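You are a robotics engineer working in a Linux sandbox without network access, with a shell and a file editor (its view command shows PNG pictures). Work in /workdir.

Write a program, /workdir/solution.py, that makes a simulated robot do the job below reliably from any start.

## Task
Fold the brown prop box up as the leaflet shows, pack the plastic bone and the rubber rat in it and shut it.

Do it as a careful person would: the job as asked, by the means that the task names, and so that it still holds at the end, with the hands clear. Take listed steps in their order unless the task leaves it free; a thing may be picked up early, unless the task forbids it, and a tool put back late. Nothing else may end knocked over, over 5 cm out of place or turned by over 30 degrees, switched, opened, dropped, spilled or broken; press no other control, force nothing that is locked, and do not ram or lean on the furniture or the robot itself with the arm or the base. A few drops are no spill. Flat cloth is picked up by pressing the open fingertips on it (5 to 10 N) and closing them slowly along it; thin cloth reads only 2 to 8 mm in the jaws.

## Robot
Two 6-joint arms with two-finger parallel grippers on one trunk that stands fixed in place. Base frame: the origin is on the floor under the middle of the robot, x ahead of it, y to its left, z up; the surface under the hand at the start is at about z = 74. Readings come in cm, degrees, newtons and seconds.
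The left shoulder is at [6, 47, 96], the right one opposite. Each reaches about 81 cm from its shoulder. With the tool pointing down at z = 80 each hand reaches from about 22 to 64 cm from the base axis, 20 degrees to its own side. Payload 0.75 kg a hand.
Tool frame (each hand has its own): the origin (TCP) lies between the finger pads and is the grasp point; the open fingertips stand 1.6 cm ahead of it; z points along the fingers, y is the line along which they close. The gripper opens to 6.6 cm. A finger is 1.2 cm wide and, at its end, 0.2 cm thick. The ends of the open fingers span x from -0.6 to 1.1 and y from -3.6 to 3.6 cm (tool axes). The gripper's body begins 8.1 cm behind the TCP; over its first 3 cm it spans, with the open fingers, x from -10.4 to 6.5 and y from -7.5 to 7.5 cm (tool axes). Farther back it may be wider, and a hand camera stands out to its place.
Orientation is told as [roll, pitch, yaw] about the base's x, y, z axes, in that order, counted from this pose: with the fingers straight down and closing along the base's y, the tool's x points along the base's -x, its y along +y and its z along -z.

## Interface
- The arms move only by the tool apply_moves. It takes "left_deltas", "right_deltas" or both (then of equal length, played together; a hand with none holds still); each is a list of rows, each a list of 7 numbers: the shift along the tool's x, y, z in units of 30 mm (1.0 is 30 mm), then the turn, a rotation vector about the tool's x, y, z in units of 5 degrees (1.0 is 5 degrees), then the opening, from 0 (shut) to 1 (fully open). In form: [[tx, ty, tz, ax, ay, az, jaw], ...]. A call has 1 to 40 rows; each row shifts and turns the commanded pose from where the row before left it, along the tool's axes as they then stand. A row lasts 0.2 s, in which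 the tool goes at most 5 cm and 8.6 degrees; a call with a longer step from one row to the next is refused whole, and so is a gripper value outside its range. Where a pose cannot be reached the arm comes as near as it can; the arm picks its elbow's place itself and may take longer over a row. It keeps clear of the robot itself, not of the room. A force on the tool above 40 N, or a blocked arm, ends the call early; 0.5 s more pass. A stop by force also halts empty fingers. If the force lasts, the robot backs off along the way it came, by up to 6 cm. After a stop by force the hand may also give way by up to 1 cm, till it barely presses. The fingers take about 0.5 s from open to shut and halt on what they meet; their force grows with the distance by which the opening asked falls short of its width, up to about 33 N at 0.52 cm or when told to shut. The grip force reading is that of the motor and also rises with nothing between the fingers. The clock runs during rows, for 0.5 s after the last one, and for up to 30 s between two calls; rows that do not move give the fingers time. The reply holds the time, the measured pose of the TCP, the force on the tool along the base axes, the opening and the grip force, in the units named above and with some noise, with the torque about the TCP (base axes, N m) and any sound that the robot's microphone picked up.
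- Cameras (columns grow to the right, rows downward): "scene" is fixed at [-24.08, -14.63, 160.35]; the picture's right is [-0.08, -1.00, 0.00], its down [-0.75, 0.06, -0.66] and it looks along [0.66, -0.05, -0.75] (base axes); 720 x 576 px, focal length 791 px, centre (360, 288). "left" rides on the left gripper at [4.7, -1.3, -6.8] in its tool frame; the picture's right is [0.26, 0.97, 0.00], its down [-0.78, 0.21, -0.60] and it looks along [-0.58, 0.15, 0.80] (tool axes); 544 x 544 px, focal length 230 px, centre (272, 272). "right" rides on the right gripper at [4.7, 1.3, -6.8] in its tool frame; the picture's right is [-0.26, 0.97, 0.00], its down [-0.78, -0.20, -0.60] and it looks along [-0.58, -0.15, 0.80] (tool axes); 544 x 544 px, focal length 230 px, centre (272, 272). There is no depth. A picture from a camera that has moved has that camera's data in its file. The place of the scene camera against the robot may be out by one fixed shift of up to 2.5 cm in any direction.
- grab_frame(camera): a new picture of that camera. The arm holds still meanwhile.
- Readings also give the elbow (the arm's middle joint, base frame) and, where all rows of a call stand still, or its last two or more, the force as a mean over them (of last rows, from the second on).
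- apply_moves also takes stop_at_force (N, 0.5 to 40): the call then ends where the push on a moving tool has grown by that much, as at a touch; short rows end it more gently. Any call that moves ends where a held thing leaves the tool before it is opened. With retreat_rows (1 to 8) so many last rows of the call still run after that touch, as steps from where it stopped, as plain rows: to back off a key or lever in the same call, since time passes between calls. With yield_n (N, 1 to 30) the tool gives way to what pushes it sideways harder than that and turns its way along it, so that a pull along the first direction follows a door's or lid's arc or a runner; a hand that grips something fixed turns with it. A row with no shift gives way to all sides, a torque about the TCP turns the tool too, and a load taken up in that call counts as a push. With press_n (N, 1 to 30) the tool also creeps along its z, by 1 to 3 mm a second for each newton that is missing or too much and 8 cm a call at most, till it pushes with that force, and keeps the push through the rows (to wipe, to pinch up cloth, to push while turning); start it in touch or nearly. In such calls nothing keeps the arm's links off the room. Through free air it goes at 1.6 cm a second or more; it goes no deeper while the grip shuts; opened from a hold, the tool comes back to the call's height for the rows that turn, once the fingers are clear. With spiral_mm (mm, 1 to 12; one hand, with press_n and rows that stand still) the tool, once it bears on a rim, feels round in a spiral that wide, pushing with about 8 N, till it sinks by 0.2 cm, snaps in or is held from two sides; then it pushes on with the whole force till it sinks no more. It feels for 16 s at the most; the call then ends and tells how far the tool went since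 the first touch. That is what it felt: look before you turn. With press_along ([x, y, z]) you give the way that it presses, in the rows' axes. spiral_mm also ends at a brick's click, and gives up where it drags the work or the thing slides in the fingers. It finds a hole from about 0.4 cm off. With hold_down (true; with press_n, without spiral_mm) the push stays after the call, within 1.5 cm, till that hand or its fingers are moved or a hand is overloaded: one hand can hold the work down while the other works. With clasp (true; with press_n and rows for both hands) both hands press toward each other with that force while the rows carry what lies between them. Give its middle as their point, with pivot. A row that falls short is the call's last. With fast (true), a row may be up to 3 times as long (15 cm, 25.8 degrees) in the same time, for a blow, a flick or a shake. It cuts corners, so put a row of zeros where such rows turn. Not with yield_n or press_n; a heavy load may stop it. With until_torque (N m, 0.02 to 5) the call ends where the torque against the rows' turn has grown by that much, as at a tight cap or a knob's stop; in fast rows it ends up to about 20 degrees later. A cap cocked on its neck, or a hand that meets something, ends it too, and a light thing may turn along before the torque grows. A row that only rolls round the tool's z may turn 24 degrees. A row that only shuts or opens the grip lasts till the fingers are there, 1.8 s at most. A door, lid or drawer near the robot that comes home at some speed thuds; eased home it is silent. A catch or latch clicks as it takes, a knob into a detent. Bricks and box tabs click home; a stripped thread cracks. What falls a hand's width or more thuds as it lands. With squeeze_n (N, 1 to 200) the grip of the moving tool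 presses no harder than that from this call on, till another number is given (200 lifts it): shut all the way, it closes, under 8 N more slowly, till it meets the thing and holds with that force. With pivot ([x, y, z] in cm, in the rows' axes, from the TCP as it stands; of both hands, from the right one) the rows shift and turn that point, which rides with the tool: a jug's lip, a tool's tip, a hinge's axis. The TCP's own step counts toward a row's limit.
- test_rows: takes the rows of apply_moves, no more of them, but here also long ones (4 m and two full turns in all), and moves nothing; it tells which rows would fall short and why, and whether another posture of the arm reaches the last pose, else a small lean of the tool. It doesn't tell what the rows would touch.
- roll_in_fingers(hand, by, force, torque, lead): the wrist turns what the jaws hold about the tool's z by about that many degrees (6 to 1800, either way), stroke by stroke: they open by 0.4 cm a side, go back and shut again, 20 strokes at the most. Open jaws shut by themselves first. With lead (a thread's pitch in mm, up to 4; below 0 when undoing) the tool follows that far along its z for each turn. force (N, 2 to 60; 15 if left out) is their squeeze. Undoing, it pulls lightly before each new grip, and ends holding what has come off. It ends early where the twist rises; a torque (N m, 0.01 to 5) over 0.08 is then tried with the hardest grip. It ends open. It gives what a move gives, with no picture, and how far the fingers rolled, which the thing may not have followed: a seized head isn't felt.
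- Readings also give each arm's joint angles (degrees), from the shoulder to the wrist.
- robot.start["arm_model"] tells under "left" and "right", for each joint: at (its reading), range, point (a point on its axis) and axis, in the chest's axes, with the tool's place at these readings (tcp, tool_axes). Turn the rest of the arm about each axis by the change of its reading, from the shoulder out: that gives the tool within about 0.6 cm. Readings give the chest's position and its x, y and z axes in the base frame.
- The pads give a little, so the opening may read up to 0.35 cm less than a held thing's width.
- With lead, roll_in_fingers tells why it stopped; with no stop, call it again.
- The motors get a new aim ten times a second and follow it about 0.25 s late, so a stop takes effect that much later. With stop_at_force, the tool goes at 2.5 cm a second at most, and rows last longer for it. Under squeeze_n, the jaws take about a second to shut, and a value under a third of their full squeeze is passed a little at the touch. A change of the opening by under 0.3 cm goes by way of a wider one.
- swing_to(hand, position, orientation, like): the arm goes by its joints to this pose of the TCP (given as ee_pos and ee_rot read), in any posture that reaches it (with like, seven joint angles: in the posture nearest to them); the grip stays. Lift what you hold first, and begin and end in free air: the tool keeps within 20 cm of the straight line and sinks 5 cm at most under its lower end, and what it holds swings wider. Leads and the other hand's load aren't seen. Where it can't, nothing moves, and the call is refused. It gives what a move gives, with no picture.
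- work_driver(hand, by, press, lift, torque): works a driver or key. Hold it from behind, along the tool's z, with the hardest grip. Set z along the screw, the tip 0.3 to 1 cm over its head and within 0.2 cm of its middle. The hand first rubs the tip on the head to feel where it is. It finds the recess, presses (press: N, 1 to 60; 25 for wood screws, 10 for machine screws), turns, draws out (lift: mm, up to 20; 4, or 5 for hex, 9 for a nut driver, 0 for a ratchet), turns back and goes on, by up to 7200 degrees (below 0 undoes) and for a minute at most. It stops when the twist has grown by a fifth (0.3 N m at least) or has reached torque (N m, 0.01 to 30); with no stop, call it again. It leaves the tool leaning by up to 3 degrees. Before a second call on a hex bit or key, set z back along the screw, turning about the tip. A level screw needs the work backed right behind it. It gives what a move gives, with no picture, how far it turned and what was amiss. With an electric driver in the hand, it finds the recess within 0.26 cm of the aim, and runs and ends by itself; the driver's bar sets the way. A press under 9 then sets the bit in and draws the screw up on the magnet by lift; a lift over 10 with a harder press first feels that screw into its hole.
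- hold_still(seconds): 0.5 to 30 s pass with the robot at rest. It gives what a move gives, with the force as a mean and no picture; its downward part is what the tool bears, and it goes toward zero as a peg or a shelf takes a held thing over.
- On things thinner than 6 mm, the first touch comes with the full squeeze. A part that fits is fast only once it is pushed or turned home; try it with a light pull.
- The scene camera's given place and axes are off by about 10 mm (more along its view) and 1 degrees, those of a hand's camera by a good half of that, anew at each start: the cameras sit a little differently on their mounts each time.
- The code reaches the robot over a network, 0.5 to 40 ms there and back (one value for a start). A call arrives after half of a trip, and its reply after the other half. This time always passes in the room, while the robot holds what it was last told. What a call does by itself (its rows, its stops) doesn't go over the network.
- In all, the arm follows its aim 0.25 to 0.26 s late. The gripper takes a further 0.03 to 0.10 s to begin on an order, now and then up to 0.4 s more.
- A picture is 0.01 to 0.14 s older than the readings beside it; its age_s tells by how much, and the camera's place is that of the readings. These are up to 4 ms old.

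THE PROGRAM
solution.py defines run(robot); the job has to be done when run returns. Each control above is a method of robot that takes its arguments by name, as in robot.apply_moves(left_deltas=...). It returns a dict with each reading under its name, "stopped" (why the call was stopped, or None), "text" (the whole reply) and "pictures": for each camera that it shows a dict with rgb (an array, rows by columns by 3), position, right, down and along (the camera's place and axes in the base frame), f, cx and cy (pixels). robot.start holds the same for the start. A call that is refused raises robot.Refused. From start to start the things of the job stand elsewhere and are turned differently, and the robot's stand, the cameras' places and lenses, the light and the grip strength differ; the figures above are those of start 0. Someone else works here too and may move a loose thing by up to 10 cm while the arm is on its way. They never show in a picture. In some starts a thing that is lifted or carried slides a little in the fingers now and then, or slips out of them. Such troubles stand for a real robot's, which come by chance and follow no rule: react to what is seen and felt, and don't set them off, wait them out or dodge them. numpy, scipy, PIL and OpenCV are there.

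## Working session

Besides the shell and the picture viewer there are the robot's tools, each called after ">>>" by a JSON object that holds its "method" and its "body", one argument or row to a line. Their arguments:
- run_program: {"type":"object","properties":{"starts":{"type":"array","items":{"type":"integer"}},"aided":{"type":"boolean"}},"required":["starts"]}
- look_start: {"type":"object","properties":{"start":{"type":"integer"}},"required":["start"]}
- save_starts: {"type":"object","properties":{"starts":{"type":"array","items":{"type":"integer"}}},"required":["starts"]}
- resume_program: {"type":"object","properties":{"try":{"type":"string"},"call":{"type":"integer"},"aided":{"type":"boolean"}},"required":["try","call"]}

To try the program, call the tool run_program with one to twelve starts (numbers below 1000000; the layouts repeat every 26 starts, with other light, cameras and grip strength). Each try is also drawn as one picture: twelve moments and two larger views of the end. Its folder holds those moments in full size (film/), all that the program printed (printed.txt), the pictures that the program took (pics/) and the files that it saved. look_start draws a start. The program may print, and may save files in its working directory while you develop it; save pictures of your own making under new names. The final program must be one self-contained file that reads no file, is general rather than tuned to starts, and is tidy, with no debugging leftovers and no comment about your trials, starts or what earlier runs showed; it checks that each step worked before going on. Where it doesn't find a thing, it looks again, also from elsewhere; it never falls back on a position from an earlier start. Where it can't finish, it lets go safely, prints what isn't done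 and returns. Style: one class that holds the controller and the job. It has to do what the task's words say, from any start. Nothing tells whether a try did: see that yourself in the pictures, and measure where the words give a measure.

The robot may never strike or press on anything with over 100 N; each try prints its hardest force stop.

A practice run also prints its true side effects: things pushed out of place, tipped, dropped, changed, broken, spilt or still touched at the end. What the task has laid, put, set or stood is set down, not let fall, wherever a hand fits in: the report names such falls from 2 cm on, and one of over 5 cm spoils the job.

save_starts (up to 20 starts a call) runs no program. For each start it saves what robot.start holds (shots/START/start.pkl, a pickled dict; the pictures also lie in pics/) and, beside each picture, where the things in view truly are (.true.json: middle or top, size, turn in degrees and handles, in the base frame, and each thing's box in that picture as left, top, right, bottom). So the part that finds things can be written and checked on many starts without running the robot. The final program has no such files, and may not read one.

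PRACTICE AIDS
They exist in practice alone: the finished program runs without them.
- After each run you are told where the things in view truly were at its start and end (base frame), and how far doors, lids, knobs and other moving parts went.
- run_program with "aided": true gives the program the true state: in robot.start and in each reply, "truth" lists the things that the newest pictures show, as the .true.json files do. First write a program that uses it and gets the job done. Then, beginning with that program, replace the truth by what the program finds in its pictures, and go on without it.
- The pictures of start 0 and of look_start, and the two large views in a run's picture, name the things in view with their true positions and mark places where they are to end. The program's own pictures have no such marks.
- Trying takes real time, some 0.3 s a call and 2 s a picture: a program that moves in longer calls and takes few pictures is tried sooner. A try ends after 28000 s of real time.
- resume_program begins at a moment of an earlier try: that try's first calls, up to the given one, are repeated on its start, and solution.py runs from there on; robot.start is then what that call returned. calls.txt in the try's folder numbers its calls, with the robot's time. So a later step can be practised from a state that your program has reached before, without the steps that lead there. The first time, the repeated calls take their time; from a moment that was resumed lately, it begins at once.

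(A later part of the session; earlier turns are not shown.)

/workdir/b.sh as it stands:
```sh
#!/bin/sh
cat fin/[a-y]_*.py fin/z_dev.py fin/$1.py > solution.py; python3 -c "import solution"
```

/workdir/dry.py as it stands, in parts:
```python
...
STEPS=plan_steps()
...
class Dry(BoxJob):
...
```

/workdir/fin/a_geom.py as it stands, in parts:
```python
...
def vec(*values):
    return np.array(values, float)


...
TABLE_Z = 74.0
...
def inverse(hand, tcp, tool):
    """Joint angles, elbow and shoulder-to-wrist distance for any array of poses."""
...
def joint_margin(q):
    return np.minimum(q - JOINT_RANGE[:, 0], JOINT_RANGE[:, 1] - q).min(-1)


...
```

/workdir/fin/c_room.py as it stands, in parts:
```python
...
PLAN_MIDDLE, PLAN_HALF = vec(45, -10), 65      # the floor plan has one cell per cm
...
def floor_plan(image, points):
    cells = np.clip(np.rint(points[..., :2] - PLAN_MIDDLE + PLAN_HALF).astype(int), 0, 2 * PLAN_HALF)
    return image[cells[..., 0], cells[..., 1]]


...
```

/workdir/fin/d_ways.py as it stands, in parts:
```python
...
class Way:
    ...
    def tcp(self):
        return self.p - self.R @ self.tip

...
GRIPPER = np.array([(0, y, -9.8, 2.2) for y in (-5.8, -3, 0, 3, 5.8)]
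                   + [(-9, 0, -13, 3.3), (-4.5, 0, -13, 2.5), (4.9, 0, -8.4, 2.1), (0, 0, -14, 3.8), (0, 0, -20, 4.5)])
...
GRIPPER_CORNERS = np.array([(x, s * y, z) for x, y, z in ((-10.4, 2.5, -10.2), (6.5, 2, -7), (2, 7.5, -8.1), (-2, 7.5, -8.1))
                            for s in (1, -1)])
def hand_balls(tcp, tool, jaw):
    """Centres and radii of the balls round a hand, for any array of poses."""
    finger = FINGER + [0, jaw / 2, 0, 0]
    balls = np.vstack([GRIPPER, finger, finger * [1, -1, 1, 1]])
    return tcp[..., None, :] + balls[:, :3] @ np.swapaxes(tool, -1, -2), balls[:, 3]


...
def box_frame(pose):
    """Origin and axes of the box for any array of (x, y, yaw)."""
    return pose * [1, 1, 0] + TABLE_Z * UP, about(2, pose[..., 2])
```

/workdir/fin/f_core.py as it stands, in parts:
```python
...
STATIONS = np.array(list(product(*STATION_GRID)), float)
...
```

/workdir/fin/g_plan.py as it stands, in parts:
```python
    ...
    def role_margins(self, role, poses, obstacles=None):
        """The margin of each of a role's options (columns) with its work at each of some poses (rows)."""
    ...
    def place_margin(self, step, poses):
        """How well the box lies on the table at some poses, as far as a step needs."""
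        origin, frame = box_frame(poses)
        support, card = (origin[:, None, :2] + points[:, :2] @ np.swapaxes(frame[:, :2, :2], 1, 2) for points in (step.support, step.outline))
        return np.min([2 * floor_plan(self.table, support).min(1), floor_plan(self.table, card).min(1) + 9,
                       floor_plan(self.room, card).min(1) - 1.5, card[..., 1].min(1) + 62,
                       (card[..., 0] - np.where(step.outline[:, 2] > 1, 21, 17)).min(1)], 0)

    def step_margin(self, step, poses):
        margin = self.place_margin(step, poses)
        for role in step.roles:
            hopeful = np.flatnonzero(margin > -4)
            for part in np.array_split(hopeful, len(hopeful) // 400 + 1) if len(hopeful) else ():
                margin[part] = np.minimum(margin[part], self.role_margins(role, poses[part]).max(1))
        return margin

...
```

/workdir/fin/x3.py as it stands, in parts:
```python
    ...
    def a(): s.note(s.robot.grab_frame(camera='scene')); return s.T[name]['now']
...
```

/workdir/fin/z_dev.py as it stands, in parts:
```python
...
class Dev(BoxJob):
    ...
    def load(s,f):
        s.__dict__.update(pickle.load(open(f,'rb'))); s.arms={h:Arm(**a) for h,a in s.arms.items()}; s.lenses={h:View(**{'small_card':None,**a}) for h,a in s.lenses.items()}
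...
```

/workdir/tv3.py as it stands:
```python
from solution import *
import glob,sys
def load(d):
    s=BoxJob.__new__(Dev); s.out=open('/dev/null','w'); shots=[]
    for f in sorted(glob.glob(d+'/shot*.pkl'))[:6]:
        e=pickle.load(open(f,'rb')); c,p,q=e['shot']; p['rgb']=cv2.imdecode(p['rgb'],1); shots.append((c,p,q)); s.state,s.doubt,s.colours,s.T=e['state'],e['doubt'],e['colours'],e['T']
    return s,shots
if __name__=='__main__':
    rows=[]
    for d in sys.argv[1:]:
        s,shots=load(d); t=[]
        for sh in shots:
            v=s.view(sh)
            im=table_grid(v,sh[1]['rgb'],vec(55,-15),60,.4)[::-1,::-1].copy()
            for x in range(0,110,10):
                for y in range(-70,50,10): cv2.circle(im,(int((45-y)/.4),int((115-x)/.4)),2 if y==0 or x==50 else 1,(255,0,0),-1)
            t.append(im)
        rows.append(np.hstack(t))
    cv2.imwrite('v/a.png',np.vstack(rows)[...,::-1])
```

```bash
cd /workdir; cat t1.py; cat t21.py; cat tp1.py; for s in 23 9 20 0 31 37 48 24 51 36 40; do echo -n "$s: "; awk '/== 8 /{f=1} /== 9 /{f=0} f&&/look l ok/{l=$0} END{print l}' runs/074_start$s/log.txt | cut -c1-140; done; ls runs/074_start36/state*
```

```text
from dry import *
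import collections
tray={'left side':82,'right side':82,'left front ear':78,'right front ear':78,'left back ear':84,'right back ear':84}
lock={**tray,'left side':90,'right side':90,'front wall':90,'wall top':92,'inner wall':88}; wings={**lock,'left lid wing':96,'right lid wing':96,'lid flap':68}
def fw(s):
    left,holder=s.arrange('front wall',Across.front_outlooks); s.hold('right',holder,25); s.locate('left',left.front_outlooks())
    try: s.lift_front_wall(left)
    except Stuck as e:
        if 'reach' in str(e): raise
    s.roll_in(left); s.pull_home(left); s.lift_off('right')
def shut(s): s.lid_is_shut=lambda:True; s.check_lid=lambda:None; s.shut()
def wt(s): s.bend_wall_top()
def cr(n,sch): return lambda s:(lambda f:(s.stroke(f,0,10,-.6),s.stroke(f,35,10,-.6,on_to=125),s.overbend(f,68,sch,1)))(s.arrange(n,Flap.outlooks)[0])
J={'left side':({},cr('left side',WALL_BENDING)),'right side':({},cr('right side',WALL_BENDING)),'left lid wing':(lock,cr('left lid wing',WING_BENDING)),'right lid wing':(lock,cr('right lid wing',WING_BENDING)),
'lid flap':(lock,cr('lid flap',WING_BENDING[:3])),'wall top':({**tray,'wall top':8},wt),'front wall':({**tray,'wall top':50},fw),'back wall':(wings,lambda s:s.raise_back_wall()),'lid':({**wings,'back wall':28},shut)}
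for e in tray:
    if 'ear' in e: J[e]=({**tray,e:0},lambda s,e=e:s.turn_ear(e))
rng=np.random.default_rng(0); s0=Dry((40,-20,0))
for name in sys.argv[1:] or J:
    folds,work=J[name]; m=s0.step_margin(STEPS[name],STATIONS); ok=np.flatnonzero(m>1); res=collections.Counter(); ex=[]
    for i in rng.choice(ok,14):
        s=Dry(STATIONS[i],folds); s.play_=s.play; allq=[]
        s.play=lambda h,st,**k:(allq.extend([] if k.get('smooth') else [(joint_margin(x[0]),abs(x[0]-y[0]).max(),x[0]) for x,y in zip(st[1:],st)]),s.play_(h,st,**k))[1]
        try: work(s); r='ok'
        except Stuck as e: r=str(e)[-14:]
        if 'reach' in r: ex.append((STATIONS[i],s.rec[-1][0],s.rec[-1][1].p.round(),s.arms[s.rec[-1][0]].q.round()))
        elif min(x[0] for x in allq)<3.1 or max(x[1] for x in allq)>22: r='limit'; ex.append((STATIONS[i],'lim',min(allq,key=lambda x:x[0])[2].round(),max(allq,key=lambda x:x[1])[1:][1].round()))
        res[r]+=1
    print(name,len(ok),dict(res),*ex[:2],flush=True)
from dry import *
import glob
f=sys.argv[1]
d=pickle.load(open(f,'rb'))
s=Dry(d['state'][66:69]); s.state=d['state']; s.table,s.room,s.items=d['table'],d['room'],d['items']
s.state[69:]=0
print(s.state[66:69],s.items)
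r=s.route('right side')
for k,v in r.items(): print(k,v.round(),[round(float(s.item_gap(s.steps[k].zone,v[None],item_points(p)).min()),1) for p in s.items.values()])
for n in s.items:
    sp,me=s.resting_places(n,r)
    print(n,sp[:5],me[:5]); print(s.plan_carry(n,sp,me)[:3])
im=np.dstack([(s.table>0)*120+(s.room>0)*100]*3).astype(np.uint8)
K=6; im=cv2.resize(im,None,fx=K,fy=K,interpolation=cv2.INTER_NEAREST)
def px(p): c=(np.array(p[:2])-PLAN_MIDDLE+PLAN_HALF+.5)*K; return int(c[1]),int(c[0])
for st in s.swept(r):
    for zone,pose in st:
        for p in zone.data@about(2,pose[2])[:2,:2].T+pose[:2]: cv2.circle(im,px(p),1,(0,120,255),-1)
for p in s.items.values():
    for q in item_points(p): cv2.circle(im,px(q),12,(255,0,0),-1)
cv2.imwrite('v/a.png',im[::-1,::-1])
from tv3 import *
t0=time.time(); steps=plan_steps(); print('steps',time.time()-t0,[(n,[len(r.means) for r in st.roles]) for n,st in steps.items()])
for k in sys.argv[1:]:
    s=BoxJob.__new__(BoxJob); s.steps=steps; s.arms=None; s.margins={}; s.table,s.room,s.items,s.state=pickle.load(open(f'v/map{k}.pkl','rb'))
    t0=time.time(); r=s.route('right side'); t1=time.time(); s.route('right side')
    print(k,V(s.state[66:69],0),f'{t1-t0:.1f}s {time.time()-t1:.2f}s'); last=None; o=''
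    for n,p in r.items():
        if last is None or (p!=last).any(): o+='\n   '+V(p,0)
        last=p; o+=f" {short(n)}{s.step_margin(steps[n],p[None])[0]:.1f}/{s.margins[steps[n]].max():.0f}"+''.join(i[-1] for i,q in s.items.items() if s.item_gap(steps[n].zone,p,item_points(q))<1.5)
    print(o[1:])
23: #305   look l ok 181:0.95 (43,-27,8)e(0.7,0.2,-0.2) wt=56~4/50 iw=16~4/25
9: #348   look l ok 147:0.99 (36,-8,8)e(0.0,0.2,0.5) lfe=92~2/79 wt=54~4/52 iw=16~4/19
20: #368   look l ok 153:0.92 (37,-11,4)e(-0.1,-0.1,-1.0) lfe=80~2/69 wt=55~4/56 iw=16~4/16
0: #425   look l ok 157:0.99 (38,-8,-10)e(0.2,0.2,0.3) wt=56~4/58 iw=16~4/14
31: #323   look l ok 169:0.92 (43,-25,14)e(-0.2,0.4,0.0) lfe=96~2/81 wt=51~3/50 iw=16~4/16
37: #336   look l ok 167:0.99 (37,-9,7)e(-0.3,-0.3,-1.5) wt=52~4/49 iw=16~4/22
48: #314   look l ok 152:0.93 (43,-24,11)e(0.4,-0.8,-0.8) wt=55~4/54 iw=16~4/17
24: #551   look l ok 155:0.96 (36,-8,-4)e(-0.2,0.3,0.8) wt=55~4/53 iw=16~4/20
51: #324   look l ok 162:0.95 (43,-22,9)e(0.5,0.4,0.7) wt=54~4/47 iw=16~4/26
36: #343   look l ok 146:0.97 (43,-24,7)e(0.7,-0.1,-0.5) lfe=95~2/80 wt=54~4/20 iw=16~4/56
40: #335   look l ok 151:0.94 (35,-27,2)e(0.7,-0.1,-0.1) wt=53~4/21 iw=17~4/54
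runs/074_start36/state0.pkl
runs/074_start36/state111.pkl
runs/074_start36/state17.pkl
runs/074_start36/state178.pkl
runs/074_start36/state194.pkl
runs/074_start36/state212.pkl
runs/074_start36/state239.pkl
runs/074_start36/state257.pkl
runs/074_start36/state31.pkl
runs/074_start36/state343.pkl
runs/074_start36/state587.pkl
runs/074_start36/state794.pkl
```

```bash
cd /workdir; cat fin/a_geom.py | sed -n 1,175p; cat fin/d_ways.py
```

```text
"""Fold a flat mailer box, pack a bone and a rat in it and shut it, with two arms.

Lengths are in cm, angles in degrees, forces in N.  The box frame has its origin under the
middle of the base; +Y points to the rolled front wall, -Y to the lid, and +Z is up.
"""
import re
from collections import Counter
from contextlib import suppress
from dataclasses import dataclass, replace
from functools import partial
from itertools import product

import cv2
import numpy as np
from scipy.ndimage import minimum_filter
from scipy.spatial import cKDTree
from scipy.spatial.transform import Rotation


# ---------------------------------------------------------------- small geometry

def vec(*values):
    return np.array(values, float)


def unit(v):
    v = np.asarray(v, float)
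    return v / np.maximum(np.linalg.norm(v, axis=-1, keepdims=True), 1e-12)


def cross(a, b):
    a, b = np.asarray(a, float), np.asarray(b, float)
    return a[..., [1, 2, 0]] * b[..., [2, 0, 1]] - a[..., [2, 0, 1]] * b[..., [1, 2, 0]]


def sin(deg):
    return np.sin(np.radians(deg))


def cos(deg):
    return np.cos(np.radians(deg))


def atan2(y, x):
    return np.degrees(np.arctan2(y, x))


def polar(deg):
    return vec(cos(deg), sin(deg))


def wrap(deg, period=360):
    return (deg + period / 2) % period - period / 2


def turn(rotvec):
    return cv2.Rodrigues(np.radians(np.array(rotvec, float)))[0]


def rotvec(matrix):
    return np.degrees(Rotation.from_matrix(matrix).as_rotvec())


def about(axis, deg):
    """Rotation matrices about the x, y or z axis (0, 1, 2) for any array of angles."""
    c, s, i, j = cos(deg), sin(deg), (axis + 1) % 3, (axis + 2) % 3
    m = np.zeros(np.shape(deg) + (3, 3))
    m[..., axis, axis] = 1
    m[..., i, i], m[..., i, j], m[..., j, i], m[..., j, j] = c, -s, s, c
    return m


def aim(z, y):
    """Tool axes with the fingers along z, closing as nearly as possible along y."""
    z = unit(z)
    y = unit(y - z * (z @ y))
    return np.array([cross(y, z), y, z]).T


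def lean(azimuth, tilt):
    """The downward direction, tilted towards an azimuth."""
    return vec(*(sin(tilt) * polar(azimuth)), -cos(tilt))


UP = vec(0, 0, 1)
TABLE_Z = 74.0


# ---------------------------------------------------------------- the arms

HANDS = ('left', 'right')
SIDE = {'left': -1, 'right': 1}
SHOULDER = {'left': vec(6, 47, 96.01), 'right': vec(6, -47, 96.01)}
UPPER_ARM, FOREARM, HAND, ELBOW_ZERO = 30.59, 30.0, 19.97, 78.69
JOINT_RANGE = np.array([[-175, 175], [-104, 70], [2, 178], [-175, 175], [-105, 126], [-175, 175.]])
DOWN = np.diag([-1., 1, -1])
FLANGE = np.array([[0, 0, 1], [0, 1, 0], [-1, 0, 0.]])
OPEN = 6.59
TIP = vec(.25, 0, 1.65)
STIFFNESS = vec(1.4, 4.2, 5, .8, 1.2, .17)      # N m per degree of each joint
FRICTION = vec(.15, 1.14, .4, .15, .28, .17)    # degrees by which each joint trails
ARM_ERROR = vec(1, 1, 1, 1.5, 2.5, 1.5, *[.5] * 3, *[.6] * 3, .08, .15, 1, 1, *[.3] * 8, *[.15] * 6)


def forward(hand, q):
    """TCP, tool axes, joint axes and a point on each joint axis."""
    base = turn((0, 0, q[0]))
    fore = base @ turn((0, q[1] + q[2] - 90, 0))
    rolled = fore @ turn((q[3], 0, 0))
    bent = rolled @ turn((0, q[4], 0))
    tool = bent @ turn((q[5], 0, 0)) @ FLANGE
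    shoulder = SHOULDER[hand]
    elbow = shoulder + UPPER_ARM * base @ vec(cos(q[1] - ELBOW_ZERO), 0, -sin(q[1] - ELBOW_ZERO))
    wrist = elbow + FOREARM * fore[:, 0]
    axes = np.array([UP, base[:, 1], base[:, 1], fore[:, 0], rolled[:, 1], bent[:, 0]])
    return wrist + HAND * tool[:, 2], tool, axes, np.array([shoulder, shoulder, elbow, wrist, wrist, wrist])


def inverse(hand, tcp, tool):
    """Joint angles, elbow and shoulder-to-wrist distance for any array of poses."""
    d = tcp - HAND * tool[..., 2] - SHOULDER[hand]
    reach = np.linalg.norm(d, axis=-1)
    r = np.clip(reach, 5, UPPER_ARM + FOREARM - .01)
    rise = np.degrees(np.arcsin(d[..., 2] / np.maximum(reach, 1e-6))
                      + np.arccos((UPPER_ARM ** 2 + r * r - FOREARM ** 2) / (2 * UPPER_ARM * r)))
    bend = np.degrees(np.arccos((r * r - UPPER_ARM ** 2 - FOREARM ** 2) / (2 * UPPER_ARM * FOREARM)))
    yaw = atan2(d[..., 1], d[..., 0])
    m = np.swapaxes(about(2, yaw) @ about(1, bend - rise), -1, -2) @ tool @ FLANGE.T
    q = np.stack([yaw, ELBOW_ZERO - rise, bend + 90 - ELBOW_ZERO, atan2(m[..., 1, 0], -m[..., 2, 0]),
                  np.degrees(np.arccos(np.clip(m[..., 0, 0], -1, 1))), atan2(m[..., 0, 1], m[..., 0, 2])], -1)
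    elbow = SHOULDER[hand] + UPPER_ARM * np.stack([cos(rise) * cos(yaw), cos(rise) * sin(yaw), sin(rise)], -1)
    return q, elbow, reach


def joints_for(hand, tcp, tool, near=None):
    """Joint angles for one pose (the wrist posture nearest to `near`), or None out of reach."""
    q, _, reach = inverse(hand, tcp, tool)
    if reach > UPPER_ARM + FOREARM + 1:
        return None
    if near is None:
        return q
    flipped = q * [1, 1, 1, 1, -1, 1] + [0, 0, 0, 180, 0, 180]
    return min((near + wrap(x - near) for x in (q, flipped)), key=lambda x: abs(x - near).sum())


def joint_margin(q):
    return np.minimum(q - JOINT_RANGE[:, 0], JOINT_RANGE[:, 1] - q).min(-1)


def read_pose(hand, reply):
    tool = Rotation.from_euler('xyz', reply[hand + '_ee_rot'], degrees=True).as_matrix() @ DOWN
    return np.array(reply[hand + '_ee_pos'], float), tool


def read_joints(hand, reply):
    s = SIDE[hand]
    coarse = np.array(reply[hand + '_joint angles'])[[0, 1, 3, 4, 5, 6]] * [s, 1, 1, s, 1, s]
    fine = joints_for(hand, *read_pose(hand, reply), coarse)
    return coarse if fine is None or abs(fine - coarse).max() > 3 else fine


def gravity_torque(tcp, tool, axes, points):
    """Torque of the arm's own weight on joints 2 to 5."""
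    centres = np.array([points[1] + 21 * unit(points[2] - points[1]), (points[2] + points[3]) / 2,
                        points[3] - 4 * axes[3], tcp - 11.5 * tool[:, 2]])
    carried = np.array([[.8, .32, .41, .72], [0, .32, .41, .72], [0, 0, .41, .72], [0, 0, 0, .72]])
    arms = (carried[..., None] * (centres - points[1:5, None])).sum(1)
    return .0981 * (axes[1:5] * cross(arms, -UP)).sum(1)


def true_pose(hand, q, error):
    """Where the tool really is at motor angles q, and how that depends on the arm's errors.

    The errors: 6 joint offsets, 6 of the camera's mount, 4 sags under load, 8 tilts of axes, 6 lengths.
    """


# ---------------------------------------------------------------- poses of the hand

@dataclass
class Way:
    """A place `p` for the tool's point `tip` and tool axes `R`, with the jaw opening (cm) and the push wanted there."""
    p: np.ndarray
    R: np.ndarray
    jaw: float = OPEN
    push: tuple = (0, 0, 0)
    rows: int = 1
    tip: tuple = tuple(TIP)

    @property
    def tcp(self):
        return self.p - self.R @ self.tip

    def shifted(self, offset, **changes):
        return replace(self, p=self.p + offset, **changes)

    def raised(self, height, **changes):
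        return self.shifted(height * UP, **{'push': (0, 0, 0), 'rows': 1, **changes})

    def carried(self, origin, frame):
        return replace(self, p=origin + frame @ self.p, R=frame @ self.R, push=frame @ self.push)


# Balls (x, y, z, radius in tool axes) round the gripper's rail, motor, cameras and wrist, and round one finger
GRIPPER = np.array([(0, y, -9.8, 2.2) for y in (-5.8, -3, 0, 3, 5.8)]
                   + [(-9, 0, -13, 3.3), (-4.5, 0, -13, 2.5), (4.9, 0, -8.4, 2.1), (0, 0, -14, 3.8), (0, 0, -20, 4.5)])
FINGER = np.array([(.25, .2, 1.1, .6), (.25, .5, -1.3, 1.3), (.25, .9, -4.8, 2.2)])
GRIPPER_CORNERS = np.array([(x, s * y, z) for x, y, z in ((-10.4, 2.5, -10.2), (6.5, 2, -7), (2, 7.5, -8.1), (-2, 7.5, -8.1))
                            for s in (1, -1)])


def hand_balls(tcp, tool, jaw):
    """Centres and radii of the balls round a hand, for any array of poses."""
    finger = FINGER + [0, jaw / 2, 0, 0]
    balls = np.vstack([GRIPPER, finger, finger * [1, -1, 1, 1]])
    return tcp[..., None, :] + balls[:, :3] @ np.swapaxes(tool, -1, -2), balls[:, 3]


def gap_between(ways, others):
    """The least distance between two hands, each in any of its poses."""
    (a, a_radii), (b, b_radii) = ((np.vstack(x), np.hstack(r)) for x, r in
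                                  (zip(*(hand_balls(w.tcp, w.R, w.jaw) for w in group)) for group in (ways, others)))
    return (np.linalg.norm(a[:, None] - b, axis=-1) - a_radii[:, None] - b_radii).min()


def viewing(point, tool, height, ahead=.4):
    """The pose with these tool axes whose camera sees a point of the table `ahead` of the fingers (a slope), from `height` + 8."""
    ray = tool @ vec(-ahead, 0, .9)
    return Way(vec(*point, 0) + ray * (height + 8) / min(ray[2], -.3) - tool @ vec(4.5, 0, -8.4), tool)


def box_frame(pose):
    """Origin and axes of the box for any array of (x, y, yaw)."""
    return pose * [1, 1, 0] + TABLE_Z * UP, about(2, pose[..., 2])
```

```bash
cd /workdir; cat dry.py | head -40; cat > t30.py <<'E'
from dry import *
role=STEPS['wall top'].roles[0]
for p in [(43,-24,7),(35,-27,2),(43,-27,8),(43,-22,9),(36,-8,8),(37,-11,4),(38,-8,-10),(40,-14,0),(44,-10,0)]:
    o,f=box_frame(np.array(p,float)); tcp=o+role.tcps@f.T; tool=f@role.tools
    q,_,r=inverse('left',tcp,tool); print(p,r.round(),q[3].round(),q[-1].round())
d=pickle.load(open('runs/074_start36/state257.pkl','rb'))
s=Dry(d['state'][66:69]); s.table,s.room=d['table'],d['room']
for reach in (57,52,50,48,46):
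    role.reach=reach
    m=s.step_margin(STEPS['wall top'],STATIONS); ok=STATIONS[m>1.5]; print(reach,len(ok),m.max().round(1),STATIONS[m.argmax()],ok.min(0),ok.max(0))
m=s.step_margin(STEPS['front wall'],STATIONS); ok=STATIONS[m>1.5]; print('fw',len(ok),m.max().round(1),STATIONS[m.argmax()],ok.min(0),ok.max(0))
E
./b.sh x2; python3 t30.py; for s in 23 9 20 0 31 37 48 24 51 36 40; do echo -n "$s: "; awk '/== 9 /{f=1} /== 10 /{f=0} f&&/look l ok/{l=$0} END{print l}' runs/074_start$s/log.txt | cut -c1-60; done
```

```text
import sys,pickle,types,numpy as np; sys.path.insert(0,'/workdir')
from solution import *
import solution as S
STEPS=plan_steps()
class Rob:
    class Refused(Exception): pass
    start=pickle.load(open('/workdir/shots/15/start.pkl','rb'))
class Dry(BoxJob):
    def __init__(s,pose,folds={},k=7):
        S.plan_steps=lambda:STEPS
        super().__init__(Rob()); s.reply=dict(s.reply); s.state[66:69]=pose; s.state[69:]=fold_vector(folds); s.rec=[]; s.Q=[]
        s.table,s.room,_,_=pickle.load(open(f'/workdir/v/map{k}.pkl','rb')); s.studied={'left','right'}
        for h in HANDS: s.put(h,joints_for(h,*PARKED[h]))
    def put(s,h,q):
        s.arms[h].q=q; t,R=forward(h,q)[:2]; s.reply[h+'_ee_pos']=t; s.reply[h+'_ee_rot']=Rotation.from_matrix(R@DOWN).as_euler('xyz',degrees=True)
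        g=SIDE[h]; x=q*[g,1,1,g,1,g]; s.reply[h+'_joint angles']=[x[0],x[1],0,*x[2:]]
    def play(s,hand,steps,**k):
        for q,push,jaw in steps:
            a=s.arms[hand]; a.q,a.push,a.jaw=q,push,jaw; s.next_row(hand); s.Q.append((hand,q,joints_for(hand,*a.sent,q),push))
        s.put(hand,steps[-1][0]); s.reply[hand+'_grip_width']=max(jaw,1.5); s.reply[hand+'_grip_force']=9; return True
    def wait(s,t): pass
    def width(s,h): return s.arms[h].jaw+1.2
    def locate(s,hand,outlooks): s.travel(hand,replace(outlooks[0],jaw=OPEN)); s.Q=[x for x in s.Q if x[3].any()]
    def arrange(s,name,outlooks):
        m=s.choose(name); s.locate(s.steps[name].roles[0].hand,outlooks(*m)); return m
    def move(s,hand,*ways,**k): s.rec+=[(hand,w) for w in ways]; return super().move(hand,*ways,**k)
(43, -24, 7) [47. 46. 49. 52. 52. 52.] [-54.  53.  73. -62.  23.  -9.] [-54.  54.  73. -89.  24.  16.]
(35, -27, 2) [46. 45. 48. 51. 51. 51.] [-60.  52.  76. -65.  22.  -6.] [-60.  53.  76. -93.  23.  20.]
(43, -27, 8) [49. 48. 51. 54. 54. 54.] [-56.  57.  64. -52.  24. -22.] [-56.  58.  64. -79.  22.   3.]
(43, -22, 9) [45. 44. 47. 50. 50. 50.] [-53.  50.  80. -71.  21.  -1.] [-53.  51.  80. -99.  23.  26.]
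(36, -8, 8) [30. 29. 32. 35. 35. 35.] [ -48.   32.  121. -119.   27.   57.] [ -48.   34.  121. -129.   37.   66.]
(37, -11, 4) [34. 34. 37. 39. 39. 39.] [ -47.   36.  111. -103.   28.   44.] [ -47.   37.  111. -117.   35.   56.]
(38, -8, -10) [41. 40. 42. 43. 43. 43.] [-36.  41. 101. -74.  42.  34.] [-36.  42. 101. -86.  48.  43.]
(40, -14, 0) [40. 40. 42. 44. 44. 44.] [-45.  42.  97. -83.  31.  26.] [-45.  43.  97. -99.  36.  40.]
(44, -10, 0) [41. 41. 43. 45. 44. 45.] [-38.  43.  96. -78.  36.  27.] [-38.  44.  96. -92.  41.  39.]
57 28 2.7 [ 42. -24.   6.] [ 38. -26.  -6.] [ 48. -14.  12.]
52 11 2.5 [ 40. -20.   6.] [ 38. -24.   0.] [ 44. -14.  12.]
50 6 2.5 [ 40. -20.   6.] [ 38. -22.   6.] [ 44. -14.  12.]
48 3 2.3 [ 38. -18.   6.] [ 38. -20.   6.] [ 40. -14.  12.]
46 2 1.9 [ 40. -14.  12.] [ 38. -18.   6.] [ 40. -14.  12.]
23: #358   look l ok 143:0.97 (38,-8,10)e(0.4,0.3,0.2) 
9: #391   look l ok 163:0.97 (36,-8,9)e(-0.1,0.2,0.1) 
20: #409   look l ok 139:0.99 (37,-11,5)e(0.1,-0.1,-0.2) 
0: #482   look l ok 202:0.98 (36,-6,-3)e(0.2,0.2,-0.2) 
31: #391   look l ok 151:0.97 (38,-9,11)e(-0.3,0.4,0.7) 
37: #377   look l ok 159:0.97 (37,-9,7)e(-0.4,-0.3,-0.8) 
48: #384   look l ok 211:0.97 (38,-8,4)e(0.7,-0.8,-1.5) 
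24: #687   look l ok 188:0.88 (36,-7,2)e(-0.2,0.4,0.8) lfe=90~4/
51: #392   look l ok 134:0.96 (38,-10,11)e(0.3,0.5,0.6) 
36: #969   look l ok 77:0.97 (38,-10,10)e(0.6,0.4,0.0) lfe=90~2/
40: #855   look l ok 174:0.77 171:0.75 (33,-12,7)e(0.9,-0.1,0.1)Traceback (most recent call last):
  File "/workdir/t30.py", line 11, in <module>
    m=s.step_margin(STEPS['front wall'],STATIONS); ok=STATIONS[m>1.5]; print('fw',len(ok),m.max().round(1),STATIONS[m.argmax()],ok.min(0),ok.max(0))
                                                                                                                                ~~~~~~^^^
    return umr_minimum(a, axis, None, out, keepdims, initial, where)
ValueError: zero-size array to reduction operation minimum which has no identity
```

```bash
cd /workdir; cat > t30.py <<'E'
from dry import *
import glob
role=STEPS['wall top'].roles[0]
for run in ('36','40','23','48','31','51'):
  f=sorted(glob.glob(f'runs/074_start{run}/state*.pkl'),key=lambda f:int(f.split('state')[-1][:-4]))[3]
  d=pickle.load(open(f,'rb'))
  s=Dry(d['state'][66:69]); s.table,s.room=d['table'],d['room']
  for reach in (46,):
    role.reach=reach
    for n in ('wall top','front wall'):
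      m=s.step_margin(STEPS[n],STATIONS); ok=STATIONS[m>.5]; b=STATIONS[m.argmax()][None]; print(run,n,reach,len(ok),m.max().round(1),b,ok.min(0),ok.max(0))
      for p in ((36,-8,6),(38,-8,6),(38,-10,6),(38,-12,6)):
        p=np.array([p],float); print('    ',p,s.place_margin(STEPS[n],p).round(1),[s.role_margins(r,p).max().round(1) for r in STEPS[n].roles],end='')
      print()
E
python3 t30.py | cut -c1-330
```

```text
36 wall top 46 19 1.9 [[ 40. -14.  12.]] [ 36. -18.   0.] [46. -8. 42.]
     [[36. -8.  6.]] [-1.] [np.float64(-2.8), np.float64(4.8)]     [[38. -8.  6.]] [3.] [np.float64(-4.0), np.float64(4.5)]     [[ 38. -10.   6.]] [3.] [np.float64(-2.8), np.float64(5.1)]     [[ 38. -12.   6.]] [3.] [np.float64(-0.9), np.float64(5.3)]Traceback (most recent call last):
  File "/workdir/t30.py", line 11, in <module>
    m=s.step_margin(STEPS[n],STATIONS); ok=STATIONS[m>.5]; b=STATIONS[m.argmax()][None]; print(run,n,reach,len(ok),m.max().round(1),b,ok.min(0),ok.max(0))
                                                                                                                                      ~~~~~~^^^
    return umr_minimum(a, axis, None, out, keepdims, initial, where)
ValueError: zero-size array to reduction operation minimum which has no identity
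```

```bash
cd /workdir; cat fin/c_room.py; cat > t30.py <<'E'
from dry import *
import glob
ims=[]
for run in ('36','40','23','48','31','9'):
  f=sorted(glob.glob(f'runs/074_start{run}/state*.pkl'),key=lambda f:int(f.split('state')[-1][:-4]))[3]
  d=pickle.load(open(f,'rb'))
  s=Dry(d['state'][66:69]); s.table,s.room=d['table'],d['room']
  im=np.dstack([(s.table>0)*120+(s.room>0)*100]*3).astype(np.uint8)
  K=3; im=cv2.resize(im,None,fx=K,fy=K,interpolation=cv2.INTER_NEAREST)
  def px(p): c=(np.array(p[:2])-PLAN_MIDDLE+PLAN_HALF+.5)*K; return int(c[1]),int(c[0])
  for n in ('wall top','front wall'):
    role=STEPS[n].roles[0]; p=vec(37,-8,6)
    o,f=box_frame(p); tcp=o+role.tcps@f.T; tool=f@role.tools
    q,elbow,stretch=inverse('left',tcp,tool)
    corners = tcp[..., None, :] + GRIPPER_CORNERS @ np.swapaxes(tool, -1, -2)
    trunk = np.min([np.maximum(corners[..., 0] - 19, corners[..., 2] - 86).min(-1), np.maximum(tcp[..., 0] - 21, tcp[..., 2] - 92)], 0)
    balls, radii = hand_balls(tcp, tool, 3)
    forearm = elbow[..., None, :] + (balls[..., len(GRIPPER) - 1, :] - elbow)[..., None, :] * np.arange(4)[:, None] / 4
    print(run,n,np.round([x.min() for x in (joint_margin(q)/4-1,(q[:,4]-12)/4,trunk,(corners[..., 2].min(-1) - TABLE_Z) * 3,floor_plan(s.room, balls) - radii,floor_plan(s.room, forearm)-4)],1))
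    for b in np.vstack([balls.reshape(-1,3),forearm.reshape(-1,3)]): cv2.circle(im,px(b),1,(0,120,255),-1)
  cv2.circle(im,px((6,47)),4,(0,255,0),-1)
  ims.append(im[::-1,::-1])
cv2.imwrite('v/a.png',np.vstack([np.hstack(ims[:3]),np.hstack(ims[3:])]))
E
python3 t30.py | cut -c1-330
```

```text
# ---------------------------------------------------------------- seeing the table and the loose things

BONE, RAT = 'plastic bone', 'rubber rat'
ITEM_SHAPES = {BONE: [(x, 0, .8) for x in np.arange(-4, 4.1, .25)] + [(x, y, 1.15) for x in (-5.05, 5.05) for y in (-.85, .85)],
               RAT: [(x, 0, 1.85 - .075 * x * x) for x in np.arange(-3.5, 3.6, .25)]}     # discs: x, y, radius
ITEM_SEEN = .66     # the least likeness that counts as a sighting
PLAN_MIDDLE, PLAN_HALF = vec(45, -10), 65      # the floor plan has one cell per cm


def is_table(view):
    """Where a picture shows the table top or card."""
    warmth = cv2.blur(view.warmth, (5, 5))
    return ((warmth > -.085) & (warmth < .24) & (view.hidden < .1)).astype(np.float32)


def find_item(view, name, middle, half):
    """The best match for a loose thing within `half` of `middle`: its likeness (to 1) and (x, y, yaw)."""
    step, size = .3, 28
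    dark = cv2.morphologyEx((view.light < -.75).astype(np.uint8), cv2.MORPH_OPEN, np.ones((3, 3)))
    parts = cv2.connectedComponents(dark)[1]
    own = np.isin(parts, np.r_[parts[[0, -1]].ravel(), parts[:, [0, -1]].ravel()]) & (parts > 0)
    feature = np.maximum(view.light, -.15) - 2 * view.warmth if name == BONE else np.minimum(-view.light, 1.1) - 2 * view.warmth
    reach = (int(half / step) + size) * step
    feature, shown, ground = (table_grid(view, x.astype(np.float32), middle, reach, step, 1.3) for x in (feature, ~own, is_table(view)))
    cells = np.moveaxis(np.mgrid[-size:size + 1, -size:size + 1], 0, -1) * step
    discs, best = np.array(ITEM_SHAPES[name]), (0, None)
    for yaw in range(0, 180, 6):
        outside = (np.linalg.norm(cells[:, :, None] - discs[:, :2] @ about(2, yaw)[:2, :2].T, axis=-1) - discs[:, 2]).min(-1)
        window, shape = outside < 2, np.clip(.5 - outside / .5, 0, 1)
        shape = window * (shape - shape[window].mean())

        def average(image, kernel):
            return cv2.matchTemplate(image, (kernel / abs(kernel).sum()).astype(np.float32), cv2.TM_CCORR)

        variance = np.maximum(average(feature ** 2, window) - average(feature, window) ** 2, 0) + (.06 if name == BONE else .2) ** 2
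        score = average(feature, shape) * abs(shape[window]).mean() / shape[window].std() / np.sqrt(variance)
        score *= (average(shown, outside < .3) > .97) * np.minimum(1, .5 + average(ground, window & (outside > 1)))
        at = np.unravel_index(score.argmax(), score.shape)
        if score[at] > best[0]:
            best = score[at], vec(*(middle + (vec(*at) + size) * step - reach), yaw)
    return best


def item_points(pose):
    """Points along a loose thing's middle line; it reaches about 2.3 cm from them."""
    return pose[:2] + np.arange(-4, 4.1, 2)[:, None] * polar(pose[2])


def depth_in(mask):
    """Distance to a mask's edge, negative outside it."""
    inside, outside = (cv2.distanceTransform(m.astype(np.uint8), cv2.DIST_L2, 5) for m in (mask, ~mask))
    return inside - outside + .5 - mask


def floor_plan(image, points):
    cells = np.clip(np.rint(points[..., :2] - PLAN_MIDDLE + PLAN_HALF).astype(int), 0, 2 * PLAN_HALF)
    return image[cells[..., 0], cells[..., 1]]


def map_room(views, covered):
    """Two floor plans: how far inside the free table top a place is, and how far from whatever stands on or beside it."""
    def votes(test):
        return sum(table_grid(v, test(v).astype(np.float32), PLAN_MIDDLE, PLAN_HALF, 1) for v in views)

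    def tidy(mask, first, then):
        mask = cv2.morphologyEx(mask.astype(np.uint8), first, np.ones((3, 3)))
        return cv2.morphologyEx(mask, then, np.ones((5, 5)))

    seen, bare, timber = votes(lambda v: v.hidden < .1), votes(is_table), votes(lambda v: cv2.blur(v.warmth, (5, 5)) > .27)
    cells = np.moveaxis(np.indices(seen.shape), 0, -1) + PLAN_MIDDLE - PLAN_HALF
    free = tidy((bare > .5 * seen + .1) | (cKDTree(covered).query(cells)[0] < 2.6), cv2.MORPH_OPEN, cv2.MORPH_CLOSE)
    parts = cv2.connectedComponents(cv2.morphologyEx(free, cv2.MORPH_OPEN, np.ones((5, 5))))[1]
    free = parts == np.bincount(parts[parts > 0]).argmax()
    beside = tidy(~free & (timber > .4 * seen + .1) & (cells[..., 0] > 30), cv2.MORPH_CLOSE, cv2.MORPH_OPEN)
    behind = cv2.morphologyEx((~free & (free.cumsum(0) > 14)).astype(np.uint8), cv2.MORPH_OPEN, np.ones((5, 5)))
    return depth_in(free), depth_in(np.maximum.accumulate(beside | behind) == 0)
36 wall top [ 7.8  4.1  5.8  7.4 -3.6 -1.3]
36 front wall [ 2.3  2.8  9.1  4.3 -1.8 -2.3]
40 wall top [ 7.8  4.1  5.8  7.4 -5.8 -2.5]
40 front wall [ 2.3  2.8  9.1  4.3 -4.  -3.5]
23 wall top [7.8 4.1 5.8 7.4 1.2 9.7]
23 front wall [2.3 2.8 9.1 4.3 4.2 7.5]
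48 wall top [7.8 4.1 5.8 7.4 0.2 5.7]
48 front wall [2.3 2.8 9.1 4.3 2.  4.1]
31 wall top [7.8 4.1 5.8 7.4 0.6 8.7]
31 front wall [2.3 2.8 9.1 4.3 4.2 6.5]
9 wall top [ 7.8  4.1  5.8  7.4  6.  10.1]
9 front wall [2.3 2.8 9.1 4.3 8.6 9.3]
```

View /workdir/v/a.png

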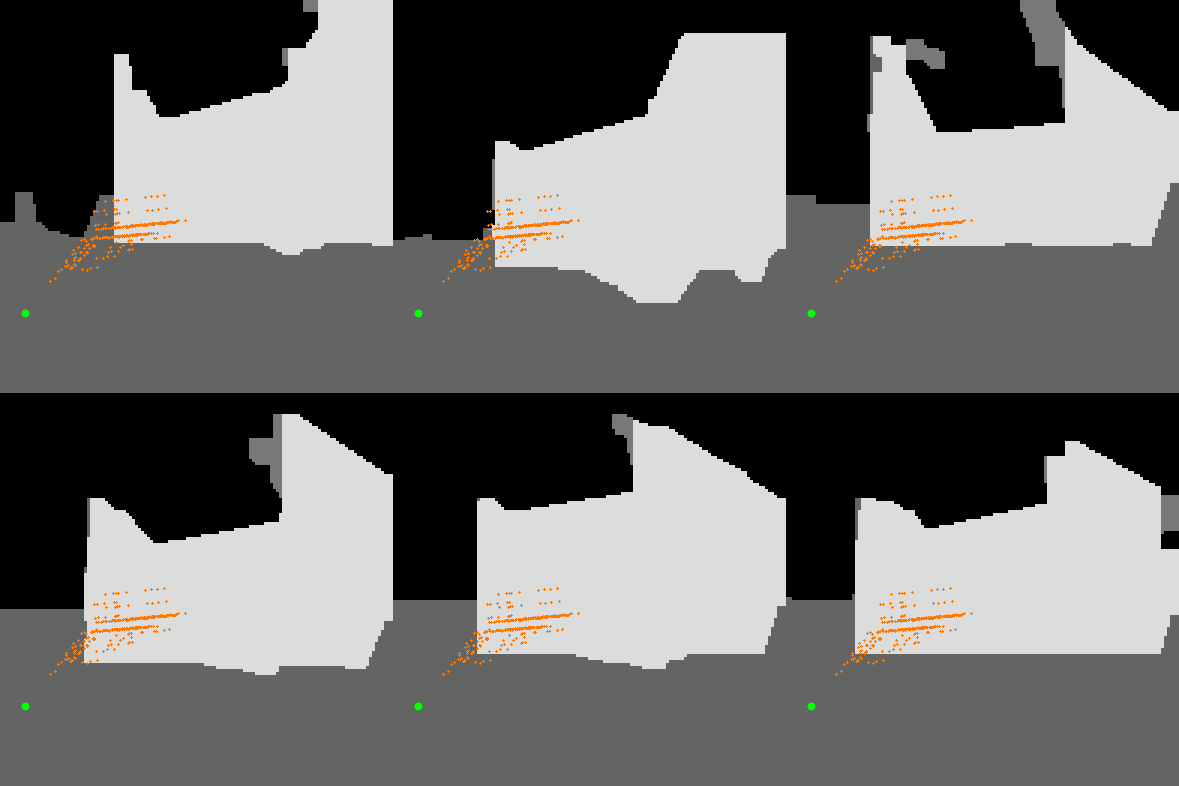

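```bash
cd /workdir; python3 - <<'E'
import cv2,numpy as np,glob
ims=[]
for k in (10,14,23,22):
    f=glob.glob(f'shots/{k}/pics/*scene.png')+glob.glob(f'shots/{k}/*scene.png'); ims.append(cv2.imread(f[0]))
cv2.imwrite('v/a.png',np.vstack([np.hstack(ims[:2]),np.hstack(ims[2:])]))
E
```

```text
(no output)
```

View /workdir/v/a.png

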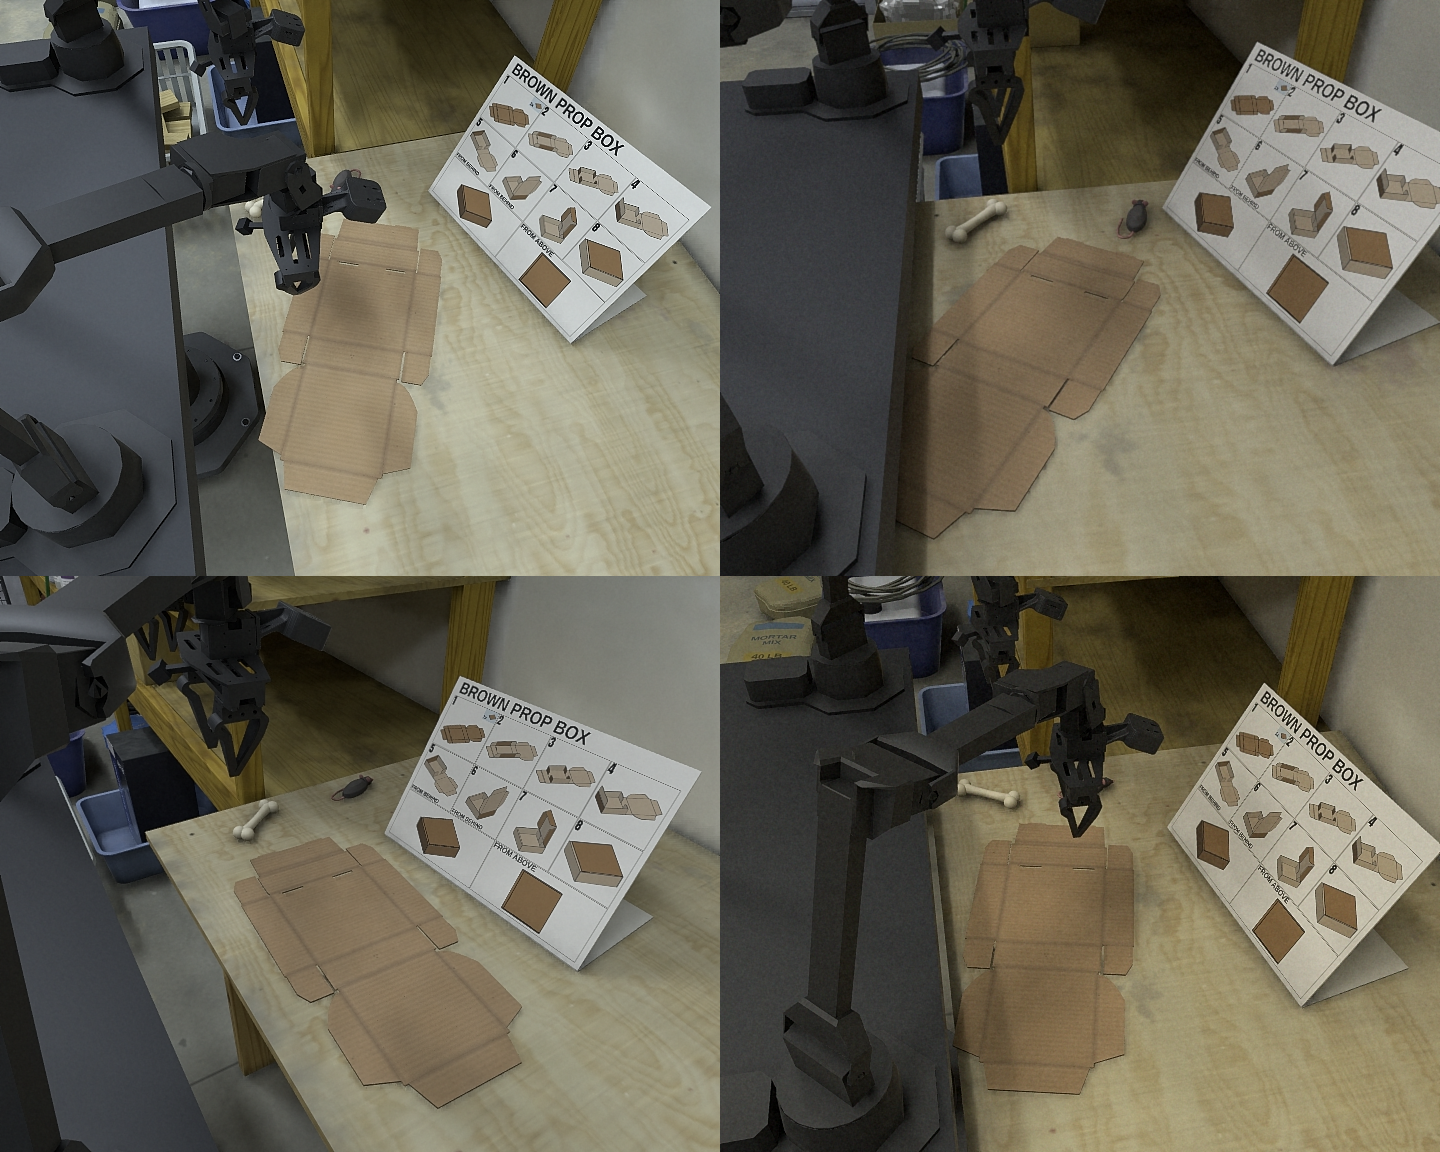

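```bash
cd /workdir; for s in 36 40 23 51 48 9 0; do echo "== $s"; awk '/== 8 /{f=1} /== 9 /{f=0} f' runs/074_start$s/log.txt | grep -E '^#[0-9]+ +(l \(|!)' | tail -6 | cut -c1-150; done
```

```text
== 36
#330     l (-2.9,19.4,1.2) e(0.1,0.3,0.1) r(0.3,0.0,0.5) j2.5 w2.5 F(-7,16,10)  B(-0.7,0.2,0.6)
#332     l (-2.9,15.8,3.5) e(0.1,0.0,0.0) r(0.0,-0.3,0.3) j2.5 w2.6 F(1,2,-12) wt=12 iw=32 B(-0.7,0.3,0.6)
#334     l (-3.0,13.0,4.9) e(0.0,-0.3,1.1) r(-0.8,-0.7,0.2) j3.4 w3.5 F(8,-9,-8) wt=37 iw=57 B(-0.6,0.3,0.6)
#336     l (-3.0,11.3,4.2) e(0.0,0.1,-0.4) r(0.4,-0.2,0.4) j3.5 w3.6 F(-5,19,8) iw=97 B(-0.6,0.2,0.6)
#339     l (-2.8,18.8,9.3) e(0.2,0.1,0.1) r(0.0,0.1,0.4) j3.5 w3.5 F(-1,0,-9) wt=20 iw=56 B(-0.6,0.3,0.6)
== 40
#322     l (-2.9,19.4,1.1) e(0.1,0.2,0.0) r(0.3,-0.1,0.4) j2.5 w2.5 F(-6,14,12)  B(-0.7,0.2,0.0)
#324     l (-2.8,15.8,3.7) e(0.2,0.0,0.2) r(-0.3,-0.2,0.2) j2.5 w2.5 F(0,3,-11) wt=14 iw=34 B(-0.7,0.2,0.0)
#326     l (-3.0,12.7,5.1) e(0.0,-0.5,1.4) r(-1.1,-0.4,-0.1) j3.4 w3.4 F(5,-7,-5) wt=39 iw=59 B(-0.7,0.2,0.0)
#328     l (-3.1,11.3,4.2) e(-0.1,0.2,-0.4) r(0.5,0.0,0.0) j3.5 w3.6 F(-6,19,8) iw=94 B(-0.7,0.2,0.0)
#331     l (-3.0,18.7,9.5) e(0.0,-0.1,0.2) r(-0.2,0.0,0.2) j3.5 w3.5 F(0,1,-8) wt=21 iw=54 B(-0.7,0.2,0.0)
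== 23
#292     l (-2.8,19.1,1.1) e(0.2,0.0,0.0) r(0.3,0.0,0.4) j2.5 w2.5 F(-6,17,14)  B(-0.7,0.0,0.2)
#294     l (-3.1,15.6,3.6) e(-0.1,-0.1,0.1) r(0.3,-0.1,0.1) j2.5 w2.5 F(-2,6,-9) wt=14 iw=35 B(-0.7,0.0,0.2)
#296     l (-3.1,13.0,4.6) e(-0.1,-0.3,0.8) r(-0.4,-0.4,0.2) j3.4 w3.4 F(6,-8,-9) wt=48 iw=48 B(-0.7,0.0,0.2)
#298     l (-3.1,11.3,4.2) e(-0.1,0.1,-0.4) r(0.4,0.1,-0.3) j3.5 w3.5 F(-6,23,12) wt=86 B(-0.7,0.0,0.2)
#301     l (-3.0,18.8,9.2) e(0.0,0.0,0.0) r(0.1,-0.1,-0.1) j3.5 w3.5 F(-1,2,-8) wt=50 iw=25 B(-0.7,0.0,0.2)
== 51
#311     l (-2.9,19.4,1.0) e(0.1,0.3,-0.1) r(0.6,-0.2,0.4) j2.5 w2.5 F(-6,17,13)  B(-0.6,-0.4,-0.7)
#313     l (-2.9,15.8,3.4) e(0.1,0.1,-0.1) r(0.0,-0.4,0.2) j2.5 w2.6 F(2,-2,-10) wt=14 iw=30 B(-0.6,-0.4,-0.7)
#315     l (-3.0,13.1,4.3) e(0.0,-0.2,0.6) r(-0.2,-0.7,0.0) j3.4 w3.4 F(7,-11,-10) wt=41 iw=50 B(-0.6,-0.4,-0.7)
#317     l (-3.0,11.3,4.2) e(0.0,0.1,-0.4) r(0.8,-0.1,0.3) j3.5 w3.6 F(-5,19,9) wt=79 B(-0.6,-0.4,-0.7)
#320     l (-2.9,18.9,9.2) e(0.1,0.1,0.0) r(-0.1,-0.3,0.3) j3.5 w3.5 F(0,1,-8) wt=47 iw=26 B(-0.6,-0.4,-0.7)
== 48
#301     l (-2.9,19.2,1.0) e(0.1,0.0,-0.1) r(0.2,-0.4,0.4) j2.5 w2.5 F(-4,16,15)  B(-0.3,0.9,1.0)
#303     l (-3.1,15.7,3.3) e(-0.1,-0.1,-0.3) r(0.3,0.0,0.3) j2.5 w2.5 F(0,4,-11) wt=12 iw=31 B(-0.3,0.9,1.0)
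#305     l (-3.0,12.9,4.4) e(0.0,-0.4,0.6) r(-0.1,-1.0,0.2) j3.4 w3.4 F(3,-7,-8) wt=54 iw=35 B(-0.3,0.9,1.0)
#307     l (-3.0,11.4,4.0) e(0.0,0.2,-0.6) r(0.8,-0.1,0.2) j3.5 w3.6 F(-6,20,10) wt=92 B(-0.3,0.9,1.0)
#310     l (-3.1,18.9,9.1) e(-0.1,0.1,-0.2) r(0.1,-0.2,-0.2) j3.5 w3.6 F(0,2,-8) wt=54 iw=17 B(-0.3,0.9,1.0)
== 9
#291   ! stopped in row 3 (right): F at 48 N  (-0.2,14.7,1.7)
#335     l (-2.7,19.8,1.1) e(0.3,0.7,0.0) r(0.7,0.9,1.9) j2.5 w2.5 F(-5,15,14)  B(-0.2,-0.2,-1.0)
#337     l (-2.6,16.1,3.6) e(0.4,0.4,0.1) r(0.3,0.6,1.7) j2.5 w2.5 F(1,7,-12) wt=12 iw=32 B(-0.2,-0.2,-1.0)
#339     l (-2.7,13.6,3.7) e(0.3,0.4,-0.1) r(0.3,0.4,1.2) j3.4 w3.4 F(2,1,4) wt=39 iw=40 B(-0.1,-0.2,0.0)
#341     l (-2.7,11.5,4.3) e(0.3,0.4,-0.3) r(0.9,0.6,1.2) j3.5 w3.5 F(-4,10,4) wt=92 iw=34 B(-0.1,-0.2,0.0)
#344     l (-2.7,19.1,9.2) e(0.3,0.4,0.0) r(0.2,0.5,1.6) j3.5 w3.5 F(0,2,-10) wt=52 iw=19 B(-0.1,-0.2,0.0)
== 0
#359   ! stopped in row 5 (right): the held thing left the tool (14.7,26.0,6.2)
#412     l (-3.1,19.2,1.0) e(-0.1,0.1,-0.1) r(0.5,-0.1,-0.2) j2.5 w2.6 F(-13,8,11)  B(-0.2,-0.2,-0.3)
#414     l (-2.9,15.5,3.7) e(0.1,-0.2,0.2) r(0.1,-0.1,0.3) j2.5 w2.6 F(1,4,-12) wt=19 iw=29 B(-0.2,-0.2,-0.3)
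#416     l (-3.2,12.9,3.9) e(-0.2,-0.3,0.2) r(0.0,-0.3,-0.1) j3.4 w3.4 F(6,3,2) wt=58 B(-0.2,-0.2,-0.3)
#418     l (-3.3,11.0,4.3) e(-0.3,-0.1,-0.3) r(0.8,0.3,-0.3) j3.5 w3.5 F(-11,12,6) wt=98 B(-0.2,-0.2,-0.3)
#421     l (-3.0,18.8,9.4) e(0.0,0.0,0.2) r(-0.2,-0.4,0.1) j3.5 w3.5 F(-2,2,-9) wt=58 iw=14 B(-0.2,-0.2,-0.3)
```

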